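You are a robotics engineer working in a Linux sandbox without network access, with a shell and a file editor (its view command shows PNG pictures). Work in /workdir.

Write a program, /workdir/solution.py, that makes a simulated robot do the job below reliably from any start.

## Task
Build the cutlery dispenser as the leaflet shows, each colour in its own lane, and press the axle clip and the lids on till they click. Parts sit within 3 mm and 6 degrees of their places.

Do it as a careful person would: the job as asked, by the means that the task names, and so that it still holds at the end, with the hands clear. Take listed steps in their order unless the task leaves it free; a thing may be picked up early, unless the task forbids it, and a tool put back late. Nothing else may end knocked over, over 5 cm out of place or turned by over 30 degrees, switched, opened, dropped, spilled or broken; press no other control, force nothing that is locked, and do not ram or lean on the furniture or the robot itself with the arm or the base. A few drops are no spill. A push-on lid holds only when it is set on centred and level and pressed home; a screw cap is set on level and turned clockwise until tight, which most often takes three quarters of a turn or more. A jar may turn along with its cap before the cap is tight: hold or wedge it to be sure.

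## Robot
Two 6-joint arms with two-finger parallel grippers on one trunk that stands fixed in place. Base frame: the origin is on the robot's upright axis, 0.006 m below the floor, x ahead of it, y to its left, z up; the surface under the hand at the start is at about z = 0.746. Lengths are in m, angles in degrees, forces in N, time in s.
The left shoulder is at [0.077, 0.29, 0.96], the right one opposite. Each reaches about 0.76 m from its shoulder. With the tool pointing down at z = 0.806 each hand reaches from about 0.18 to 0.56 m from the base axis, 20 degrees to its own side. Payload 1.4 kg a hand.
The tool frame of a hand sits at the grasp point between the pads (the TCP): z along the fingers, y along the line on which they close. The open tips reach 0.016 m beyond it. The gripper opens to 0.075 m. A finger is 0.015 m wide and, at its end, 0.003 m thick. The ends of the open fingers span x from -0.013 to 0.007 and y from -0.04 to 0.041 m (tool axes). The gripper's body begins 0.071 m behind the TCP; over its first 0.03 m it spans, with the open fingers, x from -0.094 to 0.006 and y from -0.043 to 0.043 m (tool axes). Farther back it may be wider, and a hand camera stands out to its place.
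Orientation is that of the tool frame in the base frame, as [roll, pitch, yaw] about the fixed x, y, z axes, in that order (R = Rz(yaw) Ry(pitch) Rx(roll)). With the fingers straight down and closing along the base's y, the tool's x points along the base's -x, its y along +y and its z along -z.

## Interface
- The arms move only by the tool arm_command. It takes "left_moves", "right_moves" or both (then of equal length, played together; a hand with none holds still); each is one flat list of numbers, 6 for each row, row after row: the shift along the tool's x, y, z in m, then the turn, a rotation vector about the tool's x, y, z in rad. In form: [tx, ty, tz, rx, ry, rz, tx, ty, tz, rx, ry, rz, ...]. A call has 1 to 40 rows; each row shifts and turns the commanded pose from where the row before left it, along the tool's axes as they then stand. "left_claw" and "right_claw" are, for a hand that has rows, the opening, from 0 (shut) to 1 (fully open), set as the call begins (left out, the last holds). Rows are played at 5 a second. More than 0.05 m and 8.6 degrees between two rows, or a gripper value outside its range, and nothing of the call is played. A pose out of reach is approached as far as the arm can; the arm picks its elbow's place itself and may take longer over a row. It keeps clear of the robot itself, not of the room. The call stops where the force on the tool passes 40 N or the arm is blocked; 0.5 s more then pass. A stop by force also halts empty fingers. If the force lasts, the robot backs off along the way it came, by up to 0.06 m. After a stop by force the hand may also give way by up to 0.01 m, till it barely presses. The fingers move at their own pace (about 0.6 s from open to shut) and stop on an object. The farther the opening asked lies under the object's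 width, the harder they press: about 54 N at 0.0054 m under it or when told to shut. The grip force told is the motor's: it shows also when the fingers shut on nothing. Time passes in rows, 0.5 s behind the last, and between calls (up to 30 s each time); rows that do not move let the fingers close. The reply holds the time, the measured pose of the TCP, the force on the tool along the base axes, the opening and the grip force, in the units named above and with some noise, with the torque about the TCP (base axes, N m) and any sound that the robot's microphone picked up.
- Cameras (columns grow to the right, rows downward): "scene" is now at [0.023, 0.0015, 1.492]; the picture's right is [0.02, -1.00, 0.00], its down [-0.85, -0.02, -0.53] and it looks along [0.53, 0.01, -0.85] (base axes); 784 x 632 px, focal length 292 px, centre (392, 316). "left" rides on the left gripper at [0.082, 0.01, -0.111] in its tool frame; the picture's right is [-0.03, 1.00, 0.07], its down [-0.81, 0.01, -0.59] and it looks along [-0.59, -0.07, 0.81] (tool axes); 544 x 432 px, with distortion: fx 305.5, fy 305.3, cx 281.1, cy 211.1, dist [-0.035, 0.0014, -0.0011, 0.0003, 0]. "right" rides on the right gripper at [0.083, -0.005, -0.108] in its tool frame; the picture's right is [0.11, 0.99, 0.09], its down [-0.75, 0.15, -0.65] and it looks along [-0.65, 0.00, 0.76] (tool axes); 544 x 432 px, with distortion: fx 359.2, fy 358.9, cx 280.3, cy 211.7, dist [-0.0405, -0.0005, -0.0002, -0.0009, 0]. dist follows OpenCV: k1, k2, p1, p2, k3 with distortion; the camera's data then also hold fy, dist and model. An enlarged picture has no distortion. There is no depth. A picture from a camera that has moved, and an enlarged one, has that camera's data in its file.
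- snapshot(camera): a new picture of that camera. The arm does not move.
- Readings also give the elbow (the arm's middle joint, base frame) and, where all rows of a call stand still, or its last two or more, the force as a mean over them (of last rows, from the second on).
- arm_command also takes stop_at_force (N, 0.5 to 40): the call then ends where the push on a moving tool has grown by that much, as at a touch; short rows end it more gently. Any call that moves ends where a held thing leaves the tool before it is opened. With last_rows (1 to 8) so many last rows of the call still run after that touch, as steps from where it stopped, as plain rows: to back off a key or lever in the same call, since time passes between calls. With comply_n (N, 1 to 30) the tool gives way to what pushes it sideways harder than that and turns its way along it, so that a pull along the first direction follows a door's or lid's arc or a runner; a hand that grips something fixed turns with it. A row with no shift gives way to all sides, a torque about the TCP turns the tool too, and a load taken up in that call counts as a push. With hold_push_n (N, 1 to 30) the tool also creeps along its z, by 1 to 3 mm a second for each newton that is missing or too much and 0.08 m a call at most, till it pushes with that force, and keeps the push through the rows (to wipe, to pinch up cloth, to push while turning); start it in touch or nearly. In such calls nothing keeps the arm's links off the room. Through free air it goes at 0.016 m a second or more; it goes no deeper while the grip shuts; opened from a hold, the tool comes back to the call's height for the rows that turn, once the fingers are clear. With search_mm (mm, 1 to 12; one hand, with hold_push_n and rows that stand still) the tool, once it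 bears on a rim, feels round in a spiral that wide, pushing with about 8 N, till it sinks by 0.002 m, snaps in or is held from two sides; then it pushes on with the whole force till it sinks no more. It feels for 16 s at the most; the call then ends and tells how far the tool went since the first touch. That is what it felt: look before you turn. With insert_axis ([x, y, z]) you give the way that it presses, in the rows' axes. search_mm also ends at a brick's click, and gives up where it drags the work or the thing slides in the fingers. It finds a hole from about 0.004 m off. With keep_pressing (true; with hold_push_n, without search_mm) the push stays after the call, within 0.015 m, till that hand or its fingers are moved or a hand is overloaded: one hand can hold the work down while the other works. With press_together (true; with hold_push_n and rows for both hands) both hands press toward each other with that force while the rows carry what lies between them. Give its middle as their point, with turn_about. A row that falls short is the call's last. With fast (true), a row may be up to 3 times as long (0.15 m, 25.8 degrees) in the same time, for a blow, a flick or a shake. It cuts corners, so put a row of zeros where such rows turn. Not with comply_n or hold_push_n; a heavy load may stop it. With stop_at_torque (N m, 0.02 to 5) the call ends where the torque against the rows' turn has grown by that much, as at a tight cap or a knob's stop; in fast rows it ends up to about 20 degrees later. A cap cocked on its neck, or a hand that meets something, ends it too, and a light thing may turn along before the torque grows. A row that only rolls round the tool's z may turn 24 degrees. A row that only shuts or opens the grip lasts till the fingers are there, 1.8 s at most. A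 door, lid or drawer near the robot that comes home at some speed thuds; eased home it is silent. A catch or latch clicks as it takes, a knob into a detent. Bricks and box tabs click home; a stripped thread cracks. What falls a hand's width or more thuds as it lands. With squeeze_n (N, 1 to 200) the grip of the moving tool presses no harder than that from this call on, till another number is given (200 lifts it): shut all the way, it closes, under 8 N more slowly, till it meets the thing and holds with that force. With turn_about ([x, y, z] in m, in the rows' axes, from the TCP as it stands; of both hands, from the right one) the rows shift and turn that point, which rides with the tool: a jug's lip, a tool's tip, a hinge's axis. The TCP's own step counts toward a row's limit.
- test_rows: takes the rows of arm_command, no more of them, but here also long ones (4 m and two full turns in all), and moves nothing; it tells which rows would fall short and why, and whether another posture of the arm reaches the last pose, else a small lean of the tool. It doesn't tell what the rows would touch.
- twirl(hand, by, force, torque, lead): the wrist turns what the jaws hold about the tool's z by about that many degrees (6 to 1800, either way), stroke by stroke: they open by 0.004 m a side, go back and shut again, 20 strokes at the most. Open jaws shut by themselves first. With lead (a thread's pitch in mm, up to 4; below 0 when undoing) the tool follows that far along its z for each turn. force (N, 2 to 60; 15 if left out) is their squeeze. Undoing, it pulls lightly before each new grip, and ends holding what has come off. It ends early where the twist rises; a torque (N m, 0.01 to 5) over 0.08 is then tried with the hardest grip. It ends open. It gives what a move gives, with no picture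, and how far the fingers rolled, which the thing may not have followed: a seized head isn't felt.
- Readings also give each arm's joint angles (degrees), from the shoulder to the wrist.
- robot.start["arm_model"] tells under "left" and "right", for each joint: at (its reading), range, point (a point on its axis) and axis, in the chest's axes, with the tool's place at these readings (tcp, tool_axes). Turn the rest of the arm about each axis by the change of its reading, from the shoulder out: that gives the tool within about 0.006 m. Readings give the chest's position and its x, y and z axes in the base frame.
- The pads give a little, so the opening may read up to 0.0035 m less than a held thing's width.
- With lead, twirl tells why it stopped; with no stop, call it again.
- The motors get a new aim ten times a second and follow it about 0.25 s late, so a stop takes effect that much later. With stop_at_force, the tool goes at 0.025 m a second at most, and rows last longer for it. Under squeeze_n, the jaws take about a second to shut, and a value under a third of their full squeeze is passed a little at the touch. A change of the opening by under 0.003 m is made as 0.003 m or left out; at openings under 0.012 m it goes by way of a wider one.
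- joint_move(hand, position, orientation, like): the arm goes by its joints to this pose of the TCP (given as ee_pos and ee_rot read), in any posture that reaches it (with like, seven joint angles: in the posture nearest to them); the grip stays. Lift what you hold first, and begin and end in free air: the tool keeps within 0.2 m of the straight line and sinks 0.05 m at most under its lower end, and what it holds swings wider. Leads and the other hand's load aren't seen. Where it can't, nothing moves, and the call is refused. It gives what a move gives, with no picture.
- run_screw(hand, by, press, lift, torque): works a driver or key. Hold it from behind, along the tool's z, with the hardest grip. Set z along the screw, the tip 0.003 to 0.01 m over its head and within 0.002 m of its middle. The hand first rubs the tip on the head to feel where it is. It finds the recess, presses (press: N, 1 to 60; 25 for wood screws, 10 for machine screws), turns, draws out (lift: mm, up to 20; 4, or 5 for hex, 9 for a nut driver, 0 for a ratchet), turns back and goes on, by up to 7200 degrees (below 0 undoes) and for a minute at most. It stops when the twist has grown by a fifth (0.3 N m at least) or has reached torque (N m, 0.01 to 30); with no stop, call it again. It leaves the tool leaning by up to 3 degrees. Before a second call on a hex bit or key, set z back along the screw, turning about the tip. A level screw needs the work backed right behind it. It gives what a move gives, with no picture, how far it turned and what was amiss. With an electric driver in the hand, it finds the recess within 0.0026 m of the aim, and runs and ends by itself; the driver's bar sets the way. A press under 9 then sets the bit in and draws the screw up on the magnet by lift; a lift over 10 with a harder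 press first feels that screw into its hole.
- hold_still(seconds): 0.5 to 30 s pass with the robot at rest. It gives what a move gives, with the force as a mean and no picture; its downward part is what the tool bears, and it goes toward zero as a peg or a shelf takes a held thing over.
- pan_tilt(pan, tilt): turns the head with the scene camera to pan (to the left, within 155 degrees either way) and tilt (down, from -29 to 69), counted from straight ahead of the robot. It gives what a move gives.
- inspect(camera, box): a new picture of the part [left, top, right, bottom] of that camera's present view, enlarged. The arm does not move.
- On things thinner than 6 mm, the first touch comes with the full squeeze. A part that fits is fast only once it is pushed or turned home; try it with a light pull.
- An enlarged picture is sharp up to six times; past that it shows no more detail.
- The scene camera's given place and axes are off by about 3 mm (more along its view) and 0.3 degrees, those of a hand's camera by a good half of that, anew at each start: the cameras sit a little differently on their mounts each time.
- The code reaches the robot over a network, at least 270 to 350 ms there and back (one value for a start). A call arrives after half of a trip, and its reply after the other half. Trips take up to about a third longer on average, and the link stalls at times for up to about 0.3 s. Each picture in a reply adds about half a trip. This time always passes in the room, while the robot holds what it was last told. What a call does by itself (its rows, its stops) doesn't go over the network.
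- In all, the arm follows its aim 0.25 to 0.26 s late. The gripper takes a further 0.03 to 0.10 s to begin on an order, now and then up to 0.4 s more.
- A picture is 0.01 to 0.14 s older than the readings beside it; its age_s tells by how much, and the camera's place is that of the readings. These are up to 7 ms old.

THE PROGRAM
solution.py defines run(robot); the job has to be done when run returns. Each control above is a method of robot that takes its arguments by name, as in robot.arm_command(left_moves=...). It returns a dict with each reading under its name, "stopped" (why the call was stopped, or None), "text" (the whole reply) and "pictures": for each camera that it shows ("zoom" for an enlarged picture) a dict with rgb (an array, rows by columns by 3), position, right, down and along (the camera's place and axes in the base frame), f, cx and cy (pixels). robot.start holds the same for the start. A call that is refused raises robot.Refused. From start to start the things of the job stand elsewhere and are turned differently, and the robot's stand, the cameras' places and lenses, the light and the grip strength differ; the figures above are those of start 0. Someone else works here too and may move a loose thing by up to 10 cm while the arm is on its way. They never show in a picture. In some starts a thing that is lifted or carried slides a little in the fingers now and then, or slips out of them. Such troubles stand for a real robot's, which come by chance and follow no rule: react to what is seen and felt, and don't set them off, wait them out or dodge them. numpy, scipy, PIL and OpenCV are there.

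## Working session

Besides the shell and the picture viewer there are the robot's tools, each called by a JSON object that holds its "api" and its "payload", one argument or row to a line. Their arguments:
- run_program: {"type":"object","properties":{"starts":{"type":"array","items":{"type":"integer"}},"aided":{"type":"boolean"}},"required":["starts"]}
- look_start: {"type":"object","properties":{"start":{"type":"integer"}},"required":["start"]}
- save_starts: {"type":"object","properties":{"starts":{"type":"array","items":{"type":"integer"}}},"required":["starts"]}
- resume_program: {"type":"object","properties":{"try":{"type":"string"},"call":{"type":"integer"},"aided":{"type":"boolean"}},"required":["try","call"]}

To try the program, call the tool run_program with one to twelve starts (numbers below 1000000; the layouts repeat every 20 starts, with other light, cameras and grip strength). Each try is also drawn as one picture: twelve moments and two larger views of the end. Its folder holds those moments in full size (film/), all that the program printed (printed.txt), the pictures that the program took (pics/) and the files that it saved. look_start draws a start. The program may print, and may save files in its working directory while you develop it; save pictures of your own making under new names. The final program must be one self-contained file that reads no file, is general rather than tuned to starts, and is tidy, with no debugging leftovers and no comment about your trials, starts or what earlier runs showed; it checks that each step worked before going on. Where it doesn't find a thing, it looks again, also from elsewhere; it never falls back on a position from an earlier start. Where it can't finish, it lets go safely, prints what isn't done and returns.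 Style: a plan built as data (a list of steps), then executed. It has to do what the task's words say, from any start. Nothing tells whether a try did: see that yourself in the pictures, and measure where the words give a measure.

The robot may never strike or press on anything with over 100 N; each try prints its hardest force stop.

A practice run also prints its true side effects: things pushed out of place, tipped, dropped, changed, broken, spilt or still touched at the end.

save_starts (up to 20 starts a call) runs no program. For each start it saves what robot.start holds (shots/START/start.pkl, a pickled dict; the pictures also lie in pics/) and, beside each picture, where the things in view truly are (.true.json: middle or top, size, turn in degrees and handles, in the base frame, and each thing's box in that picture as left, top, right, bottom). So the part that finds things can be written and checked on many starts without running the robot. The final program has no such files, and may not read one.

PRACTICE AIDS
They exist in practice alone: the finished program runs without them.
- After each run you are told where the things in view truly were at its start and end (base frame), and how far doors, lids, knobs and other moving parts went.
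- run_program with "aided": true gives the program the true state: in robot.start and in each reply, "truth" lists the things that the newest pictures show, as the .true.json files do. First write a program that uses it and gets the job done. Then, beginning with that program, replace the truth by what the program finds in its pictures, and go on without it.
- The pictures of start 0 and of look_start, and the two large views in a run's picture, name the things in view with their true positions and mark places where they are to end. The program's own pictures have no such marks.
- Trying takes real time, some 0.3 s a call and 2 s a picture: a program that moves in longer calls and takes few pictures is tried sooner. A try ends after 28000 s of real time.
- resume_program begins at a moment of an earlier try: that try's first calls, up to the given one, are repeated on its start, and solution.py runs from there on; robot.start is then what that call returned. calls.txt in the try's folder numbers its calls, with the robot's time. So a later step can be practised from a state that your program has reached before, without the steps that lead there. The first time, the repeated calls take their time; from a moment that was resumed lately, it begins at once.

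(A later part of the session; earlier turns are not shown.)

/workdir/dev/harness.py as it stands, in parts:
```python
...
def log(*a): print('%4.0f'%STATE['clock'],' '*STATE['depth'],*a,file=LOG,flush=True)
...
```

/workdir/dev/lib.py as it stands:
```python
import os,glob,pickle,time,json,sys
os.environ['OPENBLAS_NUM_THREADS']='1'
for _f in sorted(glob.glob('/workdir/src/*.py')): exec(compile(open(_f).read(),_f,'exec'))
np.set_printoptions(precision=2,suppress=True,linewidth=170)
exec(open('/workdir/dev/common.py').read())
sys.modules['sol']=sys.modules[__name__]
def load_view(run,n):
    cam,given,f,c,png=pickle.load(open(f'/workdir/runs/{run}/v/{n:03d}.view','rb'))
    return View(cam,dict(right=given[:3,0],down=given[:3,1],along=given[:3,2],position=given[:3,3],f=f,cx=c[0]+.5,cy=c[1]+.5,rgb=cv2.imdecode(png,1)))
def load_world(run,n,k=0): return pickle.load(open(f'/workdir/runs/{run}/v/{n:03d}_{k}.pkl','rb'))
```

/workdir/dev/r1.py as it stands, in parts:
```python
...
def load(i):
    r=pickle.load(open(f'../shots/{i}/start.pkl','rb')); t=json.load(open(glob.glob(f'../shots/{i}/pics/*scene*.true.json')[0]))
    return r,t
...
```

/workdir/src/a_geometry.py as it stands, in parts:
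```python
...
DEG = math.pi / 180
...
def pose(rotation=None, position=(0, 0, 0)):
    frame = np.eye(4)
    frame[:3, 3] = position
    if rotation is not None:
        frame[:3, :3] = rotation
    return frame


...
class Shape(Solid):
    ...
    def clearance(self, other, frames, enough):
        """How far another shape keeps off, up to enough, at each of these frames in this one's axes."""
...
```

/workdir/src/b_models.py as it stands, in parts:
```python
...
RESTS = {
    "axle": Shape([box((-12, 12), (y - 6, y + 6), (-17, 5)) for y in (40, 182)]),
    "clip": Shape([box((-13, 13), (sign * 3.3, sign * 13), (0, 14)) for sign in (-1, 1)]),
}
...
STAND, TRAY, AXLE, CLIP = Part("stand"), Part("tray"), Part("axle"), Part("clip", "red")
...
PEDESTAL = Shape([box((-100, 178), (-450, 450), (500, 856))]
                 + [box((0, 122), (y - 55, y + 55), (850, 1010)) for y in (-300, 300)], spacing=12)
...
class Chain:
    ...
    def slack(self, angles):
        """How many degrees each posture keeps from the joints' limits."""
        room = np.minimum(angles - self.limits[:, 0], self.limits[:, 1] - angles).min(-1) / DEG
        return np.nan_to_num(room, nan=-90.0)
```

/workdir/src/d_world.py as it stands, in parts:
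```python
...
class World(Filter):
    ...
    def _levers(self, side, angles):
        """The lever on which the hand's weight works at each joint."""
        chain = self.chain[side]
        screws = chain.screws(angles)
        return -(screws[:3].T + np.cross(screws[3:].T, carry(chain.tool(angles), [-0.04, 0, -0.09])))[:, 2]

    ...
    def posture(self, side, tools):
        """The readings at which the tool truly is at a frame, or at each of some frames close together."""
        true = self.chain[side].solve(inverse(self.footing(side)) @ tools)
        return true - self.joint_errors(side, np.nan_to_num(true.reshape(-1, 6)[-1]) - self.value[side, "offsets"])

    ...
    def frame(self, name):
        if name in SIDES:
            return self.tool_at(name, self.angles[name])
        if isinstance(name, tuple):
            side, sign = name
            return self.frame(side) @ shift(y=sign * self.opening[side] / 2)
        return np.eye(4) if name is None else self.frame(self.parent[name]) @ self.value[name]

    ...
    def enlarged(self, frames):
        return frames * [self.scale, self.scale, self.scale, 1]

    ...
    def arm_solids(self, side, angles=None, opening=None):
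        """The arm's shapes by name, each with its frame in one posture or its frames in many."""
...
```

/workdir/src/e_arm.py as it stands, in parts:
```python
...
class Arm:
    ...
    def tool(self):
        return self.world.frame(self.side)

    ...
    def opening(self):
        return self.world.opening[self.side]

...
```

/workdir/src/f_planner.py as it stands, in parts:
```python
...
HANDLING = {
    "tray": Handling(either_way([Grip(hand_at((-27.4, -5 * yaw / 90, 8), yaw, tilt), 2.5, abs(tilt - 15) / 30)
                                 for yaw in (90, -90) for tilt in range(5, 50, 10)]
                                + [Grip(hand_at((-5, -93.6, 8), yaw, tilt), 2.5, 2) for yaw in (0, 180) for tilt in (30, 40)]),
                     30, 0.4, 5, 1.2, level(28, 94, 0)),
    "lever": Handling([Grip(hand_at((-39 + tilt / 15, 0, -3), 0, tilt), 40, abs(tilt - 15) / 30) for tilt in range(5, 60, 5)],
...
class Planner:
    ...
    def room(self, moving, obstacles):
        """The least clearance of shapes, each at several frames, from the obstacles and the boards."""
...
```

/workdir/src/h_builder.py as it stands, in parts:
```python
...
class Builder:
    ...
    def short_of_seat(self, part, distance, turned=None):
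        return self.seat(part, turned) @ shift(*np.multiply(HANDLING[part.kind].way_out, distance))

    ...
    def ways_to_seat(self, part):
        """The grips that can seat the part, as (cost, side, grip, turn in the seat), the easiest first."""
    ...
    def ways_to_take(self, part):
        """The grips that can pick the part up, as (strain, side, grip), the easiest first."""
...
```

View /workdir/tmp/m.png

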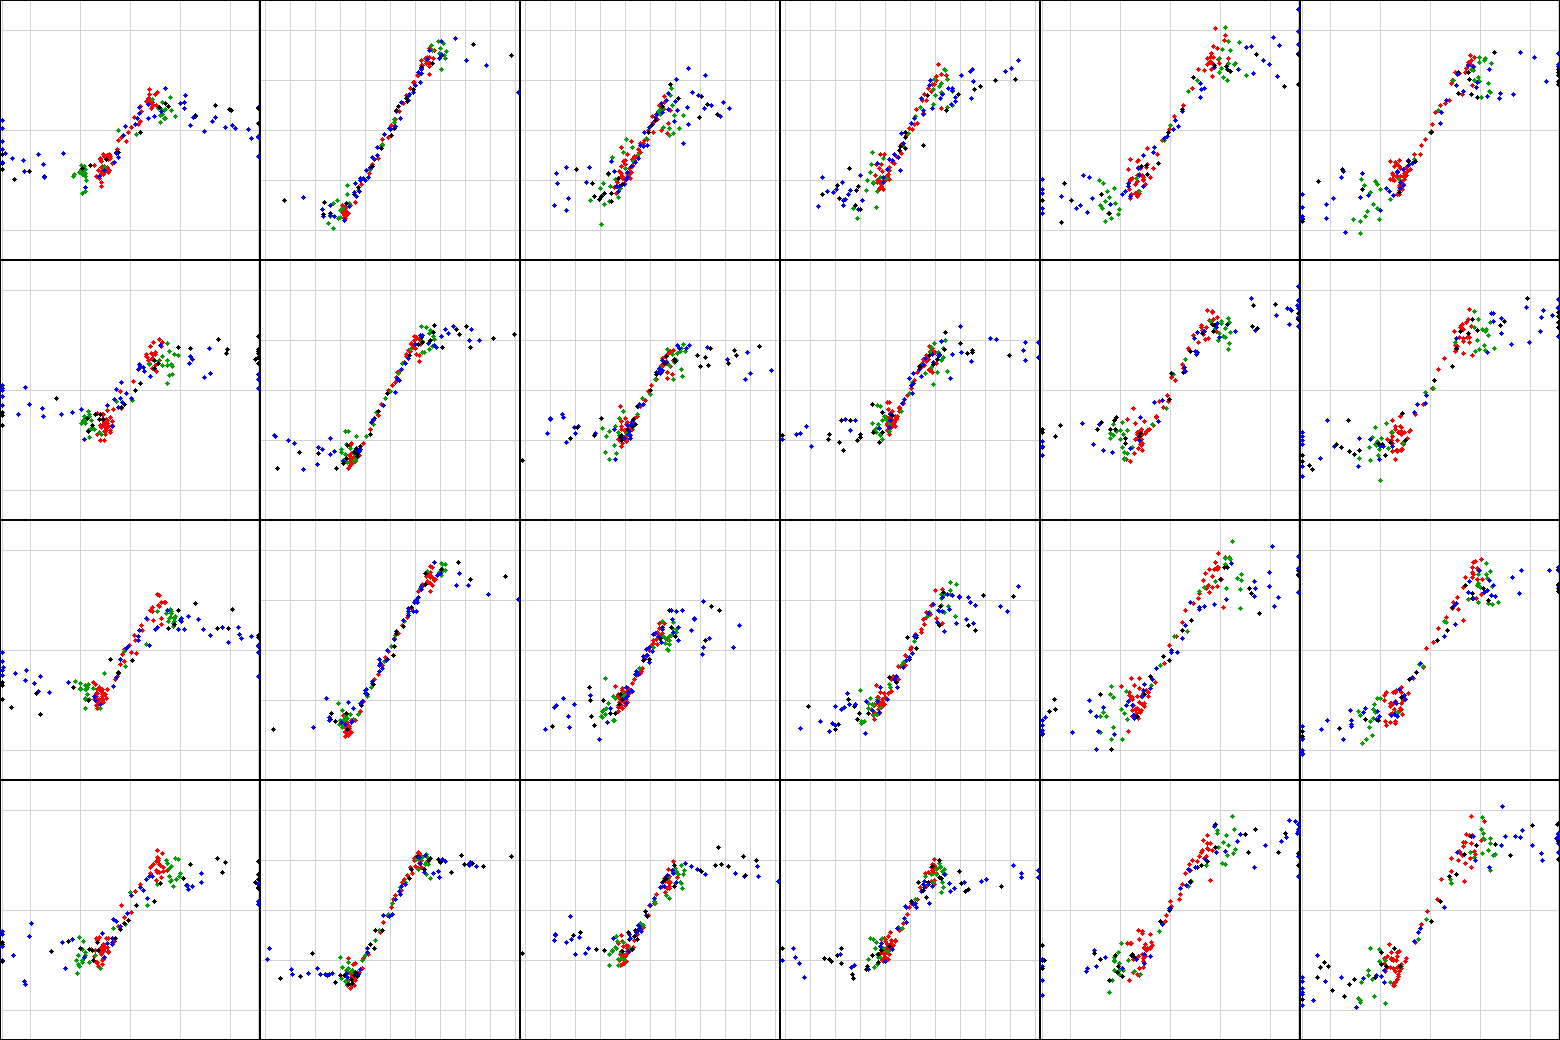

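```bash
cd /workdir/dev && cat > fr2.py <<'EOF'
from lib import *
rows=[]
for run in sorted(glob.glob('../runs/017*')):
  for D in pickle.load(open(f'{run}/fric.pkl','rb')):
    A=np.array([d[0] for d in D])/DEG; Q=np.array([d[1] for d in D])/DEG; E=A-Q; t=[]
    for j in range(6):
        dq=np.diff(Q[:,j]); k=np.flatnonzero((np.abs(dq)>.2))+1; s=np.sign(dq[k-1]); X=np.c_[np.ones(len(k)),s]; c=np.linalg.lstsq(X,E[k,j],rcond=None)[0]; r0=(E[k,j]-X@c).std()
        best=[]
        for per in np.geomspace(.3,12,900):
            Y=np.c_[X,np.sin(2*np.pi*Q[k,j]/per),np.cos(2*np.pi*Q[k,j]/per)]; d=np.linalg.lstsq(Y,E[k,j],rcond=None)[0]; best.append(((E[k,j]-Y@d).std(),per,np.hypot(*d[2:])))
        t.append('J%d b%.2f K%.2f r%.2f>%.2f p%.2f a%.2f'%(j+1,*c,r0,*min(best)))
    print(Q[0].round()); print(' | '.join(t[:3])); print(' | '.join(t[3:]))
D=pickle.load(open(f'{run}/fric.pkl','rb'))[0]; A=np.array([d[0] for d in D])/DEG; Q=np.array([d[1] for d in D])/DEG
for j in range(6): print(((A-Q)[28:60,j]*100).round().astype(int))
EOF
python3 fr2.py
```

```text
[ 45.  33.  83.  16. 117.  22.]
J1 b-0.10 K0.25 r0.14>0.13 p1.32 a0.06 | J2 b-0.05 K1.49 r0.24>0.21 p0.46 a0.15 | J3 b-0.30 K0.63 r0.35>0.30 p0.38 a0.27
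J4 b-0.18 K0.88 r0.40>0.37 p1.02 a0.20 | J5 b0.03 K0.64 r0.17>0.17 p0.37 a0.08 | J6 b-0.04 K0.57 r0.18>0.17 p7.46 a0.06
[ 33.  16.  96.  49. 101.  31.]
J1 b0.02 K0.26 r0.13>0.12 p0.51 a0.07 | J2 b-0.12 K1.09 r0.22>0.21 p5.11 a0.10 | J3 b-0.13 K0.68 r0.28>0.27 p0.39 a0.12
J4 b-0.00 K0.68 r0.26>0.25 p0.37 a0.11 | J5 b0.11 K0.56 r0.13>0.12 p1.65 a0.05 | J6 b0.04 K0.57 r0.15>0.14 p0.39 a0.08
[ 45.  32.  83.  16. 118.  21.]
J1 b-0.06 K0.31 r0.13>0.13 p0.49 a0.06 | J2 b0.03 K1.37 r0.31>0.29 p0.50 a0.15 | J3 b-0.39 K0.73 r0.27>0.26 p1.08 a0.10
J4 b-0.15 K0.97 r0.35>0.34 p0.49 a0.15 | J5 b0.04 K0.64 r0.17>0.16 p0.63 a0.07 | J6 b-0.03 K0.65 r0.15>0.14 p1.86 a0.07
[ 33.  16.  96.  49. 101.  31.]
J1 b-0.04 K0.35 r0.13>0.13 p0.37 a0.06 | J2 b-0.16 K1.08 r0.14>0.13 p0.37 a0.07 | J3 b-0.01 K0.69 r0.20>0.19 p1.21 a0.09
J4 b-0.12 K0.72 r0.25>0.24 p0.48 a0.11 | J5 b0.06 K0.57 r0.15>0.14 p0.37 a0.09 | J6 b-0.01 K0.64 r0.17>0.16 p5.71 a0.06
[-40 -51 -46 -37 -49 -58 -32 -49 -54 -34 -44 -39 -53 -47 -52 -43 -41 -46 -50 -39 -39 -43 -50 -39 -53 -55 -49 -52 -49 -43 -39 -44]
[   8   -3  -14  -32  -48  -58  -75  -90 -103 -124 -140 -141 -165 -163 -174 -147 -166 -152 -155 -149 -160 -165 -164 -153 -170 -146 -154 -146 -156 -153 -170 -131]
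[ -58  -82  -94  -80  -84 -110 -111 -122  -72  -77  -83 -112  -88  -87 -104  -96  -77 -105 -111 -115  -94 -101 -109 -105  -97 -116  -93 -103  -95  -88  -89  -99]
[ -58  -58  -83  -98 -110 -108 -105 -111 -120  -71  -88  -88 -109 -114  -95 -100 -113  -96 -102  -85  -94  -99 -115 -129 -129 -109 -126 -111 -127 -126 -139 -120]
[-40 -55 -59 -48 -69 -82 -36 -54 -66 -43 -46 -29 -46 -52 -63 -49 -46 -60 -66 -45 -38 -44 -62 -29 -42 -61 -61 -49 -59 -55 -35 -57]
[-44 -59 -42 -42 -37 -50 -63 -54 -63 -57 -60 -55 -71 -42 -59 -63 -65 -53 -42 -54 -51 -41 -64 -72 -75 -45 -61 -53 -73 -71 -76 -51]
```

```bash
cd /workdir/dev && cat > mv2.py <<'EOF'
from lib import *
M=pickle.load(open(f'../runs/{sys.argv[1]}/moves.pkl','rb')); T=[l.split()[0] for l in open(f'../runs/{sys.argv[1]}/log.txt') if ' mv ' in l]
f=lambda v:' '.join('%4.1f'%x for x in v[1:4]/DEG)
print('t free | wanted step | done | lead after | band | bias   (J2 J3 J4)')
for t,(side,free,q0,a0,ps,a,q,b,c) in zip(T,M):
    if float(sys.argv[2])<=float(t)<=float(sys.argv[3]): print(t,int(free),'|',f(ps[-1]-q0),'|',f(q-q0),'|',f(a-q),'|',f(b),'|',f(c))
print(q/DEG)
EOF
python3 mv2.py 016_start22 238 312
```

```text
t free | wanted step | done | lead after | band | bias   (J2 J3 J4)
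244 1 | 44.2 -86.7 44.8 | 44.1 -87.3 45.0 |  1.0  1.3 -1.5 |  1.1  0.8  0.9 | -0.0 -0.1 -0.5
247 1 |  0.3  3.7 -3.9 |  0.2  3.8 -4.0 |  1.1  1.0 -1.4 |  1.1  0.9  0.9 | -0.0  0.2 -0.5
250 0 |  0.2  1.7 -2.0 | -0.0  1.7 -2.2 |  1.3  1.0 -1.3 |  1.1  0.9  0.9 |  0.0  0.2 -0.5
252 0 | -0.1  0.4  0.7 | -0.1  0.1  0.9 | -1.1  1.4  0.1 |  1.1  0.9  0.9 |  0.0  0.2 -0.5
254 0 |  5.4 -10.0  8.7 |  5.2 -10.1  8.0 |  1.3 -0.7  1.0 |  1.1  0.9  0.9 |  0.0  0.2 -0.5
256 0 |  4.7 -7.8  6.6 |  4.6 -9.0  6.5 |  1.2  0.4  0.4 |  1.1  0.9  0.9 |  0.0  0.2 -0.5
257 0 |  3.0 -5.4  4.6 |  2.6 -5.4  4.1 |  1.5 -0.7  0.9 |  1.1  0.9  0.9 |  0.0  0.2 -0.5
259 0 |  0.4  0.5  0.0 |  0.0  0.2 -0.1 |  1.5  1.3  0.6 |  1.1  0.9  0.9 |  0.0  0.2 -0.5
260 0 |  0.4  0.8 -0.4 | -0.0  0.3 -0.8 |  1.6  1.5 -1.0 |  1.1  0.9  0.9 |  0.0  0.2 -0.5
263 0 | -13.3 22.1 -15.4 | -12.2 21.4 -15.1 | -2.2  1.6 -1.8 |  1.1  0.9  0.9 |  0.0  0.2 -0.5
266 1 | -0.9  2.4 -2.6 | -0.2  2.9 -3.0 | -1.8  0.5 -1.1 |  1.1  0.9  0.9 |  0.0  0.2 -0.5
269 1 | -0.9  0.0  0.0 | -0.3 -0.0 -0.1 | -2.2  0.6 -1.0 |  1.3  0.7  0.8 | -0.2  0.0 -0.4
270 1 | -0.6  0.0  0.0 | -0.2  0.1 -0.0 | -2.3  0.5 -0.9 |  1.5  0.7  0.8 | -0.4  0.0 -0.4
272 1 | -0.5  0.0  0.0 | -0.1 -0.1 -0.0 | -2.4  0.5 -0.9 |  1.6  0.7  0.8 | -0.5  0.0 -0.4
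273 1 | -0.2  0.0  0.0 | -0.8  0.1 -0.1 | -1.8  0.4 -0.8 |  1.7  0.7  0.8 | -0.6  0.0 -0.4
274 1 |  0.5  0.0  0.0 |  0.2 -0.0 -0.1 |  1.4  0.5 -0.8 |  1.5  0.7  0.8 | -0.4  0.0 -0.4
276 1 |  0.3  0.0  0.2 |  0.4 -0.0  0.2 |  1.2  0.5  0.3 |  1.6  0.7  0.8 | -0.3  0.0 -0.4
279 1 |  0.0  0.0  0.1 |  0.0  0.1  0.5 |  1.0  0.6 -0.1 |  1.6  0.7  0.8 | -0.3  0.0 -0.4
280 1 | -0.2  0.0 -0.5 | -0.1 -0.0 -0.1 | -2.1  0.6 -1.6 |  1.6  0.7  0.6 | -0.3  0.0 -0.5
282 1 |  0.0  0.0 -0.4 | -0.1  0.1 -0.7 | -2.0  0.5 -1.2 |  1.6  0.7  0.8 | -0.4  0.0 -0.6
285 0 |  0.3  1.2 -1.6 |  0.5  0.9 -1.4 |  1.0  1.0 -1.5 |  1.6  0.7  0.7 | -0.4  0.0 -0.5
286 0 | -0.5  0.7  0.4 | -0.3  0.4  0.1 | -2.3  1.0  0.3 |  1.6  0.7  0.7 | -0.4  0.0 -0.5
288 0 |  5.1 -9.7  8.9 |  5.1 -10.2  8.1 |  1.2 -0.3  0.8 |  1.6  0.7  0.7 | -0.4  0.0 -0.5
290 0 |  4.3 -7.1  6.5 |  3.9 -7.3  5.2 |  1.6 -0.6  1.4 |  1.6  0.7  0.7 | -0.4  0.0 -0.5
292 0 |  3.1 -5.9  5.5 |  3.6 -7.3  5.5 |  0.8  0.6  0.1 |  1.6  0.7  0.7 | -0.4  0.0 -0.5
293 0 | -0.4  2.0 -0.7 | -0.4  0.7 -0.4 | -2.0  2.0 -1.5 |  1.6  0.7  0.7 | -0.4  0.0 -0.5
295 0 |  0.1  1.5 -0.5 |  0.1  0.0 -0.0 |  1.2  2.2 -1.7 |  1.6  0.7  0.7 | -0.4  0.0 -0.5
298 0 | -13.2 21.9 -15.7 | -12.9 21.0 -15.1 | -2.3  1.7 -1.9 |  1.6  0.7  0.7 | -0.4  0.0 -0.5
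301 1 |  0.1  2.3 -2.6 |  0.0  2.1 -2.7 |  1.3  0.9 -1.2 |  1.6  0.7  0.7 | -0.4  0.0 -0.5
304 1 |  0.3  0.0  0.4 |  0.6  0.1  0.3 |  0.9  0.8  0.2 |  1.6  0.8  0.6 | -0.3  0.1 -0.5
305 1 | -0.4  0.0  0.0 | -0.1 -0.0  0.4 | -2.3  0.9 -0.2 |  1.5  0.8  0.7 | -0.4  0.1 -0.5
307 1 | -0.3  0.0 -0.4 | -0.4  0.2 -0.7 | -2.0  0.7 -0.8 |  1.6  0.8  0.7 | -0.5  0.1 -0.5
308 1 |  0.0  0.0  0.2 |  0.0 -0.1  0.2 | -2.1  0.8  0.2 |  1.6  0.8  0.6 | -0.5  0.1 -0.3
310 1 |  0.0  0.0  0.2 | -0.0  0.0  0.1 | -2.0  0.8  0.3 |  1.6  0.8  0.6 | -0.5  0.1 -0.3
311 1 |  0.0  0.0  0.0 |  0.0 -0.1  0.2 | -2.1  0.9  0.1 |  1.6  0.8  0.6 | -0.5  0.1 -0.3
[ 45.88  50.4   63.57  40.21 112.22  53.44]
```

```bash
cd /workdir/dev && cat >> lib.py <<'EOF'
def load_b(run,name='end'): return pickle.load(open(f'/workdir/runs/{run}/ck_{name}.pkl','rb'))
def why(b,side,part,grip,frames):
    w,pl=b.world,b.planner; q=w.posture(side,np.array(frames)@grip.tool(w)); sl=w.chain[side].slack(q)
    if sl.min()<-50: return 'far'
    obs={p:(p.shape,w.enlarged(w.frame(p))) for p in w.parts if p!=part}; obs['ped']=PEDESTAL,pose(); obs.update({k:(RESTS[k],w.enlarged(f)) for k,f in w.rests.items()})
    S=w.arm_solids(side,q,grip.opening(w))
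    c=sorted([(round(float(o.clearance(s,np.linalg.inv(f)@fr,.03).min())*1000,1),str(n)[-10:],str(k)) for n,(s,fr) in S.items() for k,(o,f) in obs.items()]+[(round(float(pl.room([v],[]))*1000,1),str(n)[-10:],'table') for n,v in S.items()])
    return 'slack %s q%s %s'%(sl.round(),(q[sl.argmin()]/DEG).round(),c[:2])
EOF
cat > x.py <<'EOF'
from lib import *
b=load_b('016_start20'); w=b.world
for q in ([45,33,83,16,117,22],[33,16,96,49,101,31],[46,50,63,40,112,53]): print(w._levers('left',np.radians(q)))
print(len(b.ways_to_take(AXLE)),len(b.ways_to_seat(AXLE)))
for g in HANDLING['axle'].grips[1::6]:
    print(g.corner[:3,2],why(b,'right',AXLE,g,[w.frame(AXLE)])); print('   ',why(b,'right',AXLE,g,[b.short_of_seat(AXLE,o,0) for o in(0,.24)]))
EOF
python3 x.py
```

```text
[-0.    0.49  0.35  0.1  -0.02  0.  ]
[-0.    0.37  0.3   0.05 -0.01 -0.  ]
[-0.    0.52  0.31  0.06 -0.02 -0.  ]
25 0
[ 0.    0.64 -0.77] slack [56.] q[ 64.  55.  76.   8.  79. -14.] [(-48.4, "'limb', 1)", 'ped'), (8.3, "ight', -1)", 'table')]
    slack [38. -0.] q[ -23.   60.   55.   80.   52. -118.] [(-44.1, "'limb', 1)", 'ped'), (0.5, "ight', -1)", 'stand')]
[ 0.13  0.64 -0.75] slack [60.] q[ 67.  54.  80.   4.  89. -18.] [(-47.2, "'limb', 1)", 'ped'), (5.6, "right', 1)", 'table')]
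    slack [38. -3.] q[ -25.   50.   74.   63.   49. -121.] [(-39.4, "'limb', 1)", 'ped'), (1.5, "ight', -1)", 'stand')]
[ 0.26  0.64 -0.72] slack [63.] q[ 70.  54.  83.  -1.  98. -23.] [(-46.9, "'limb', 1)", 'ped'), (3.0, "right', 1)", 'table')]
    slack [38. -5.] q[ -26.   43.   89.   48.   45. -123.] [(-39.2, "'limb', 1)", 'ped'), (0.9, "right', 1)", 'stand')]
[ 0.38  0.64 -0.66] slack [64.] q[ 73.  54.  85.  -6. 107. -27.] [(-47.6, "'limb', 1)", 'ped'), (0.9, "right', 1)", 'table')]
    slack [38. -7.] q[ -27.   38.  101.   33.   41. -125.] [(-39.3, "'limb', 1)", 'ped'), (0.5, "right', 1)", 'stand')]
[ 0.49  0.64 -0.59] slack [62.] q[ 76.  56.  87. -13. 116. -33.] [(-49.4, "'limb', 1)", 'ped'), (-8.3, "'limb', 3)", 'ped')]
    slack [37. -7.] q[ -29.   35.  112.   16.   37. -125.] [(-39.3, "'limb', 1)", 'ped'), (0.5, "right', 1)", 'stand')]
```

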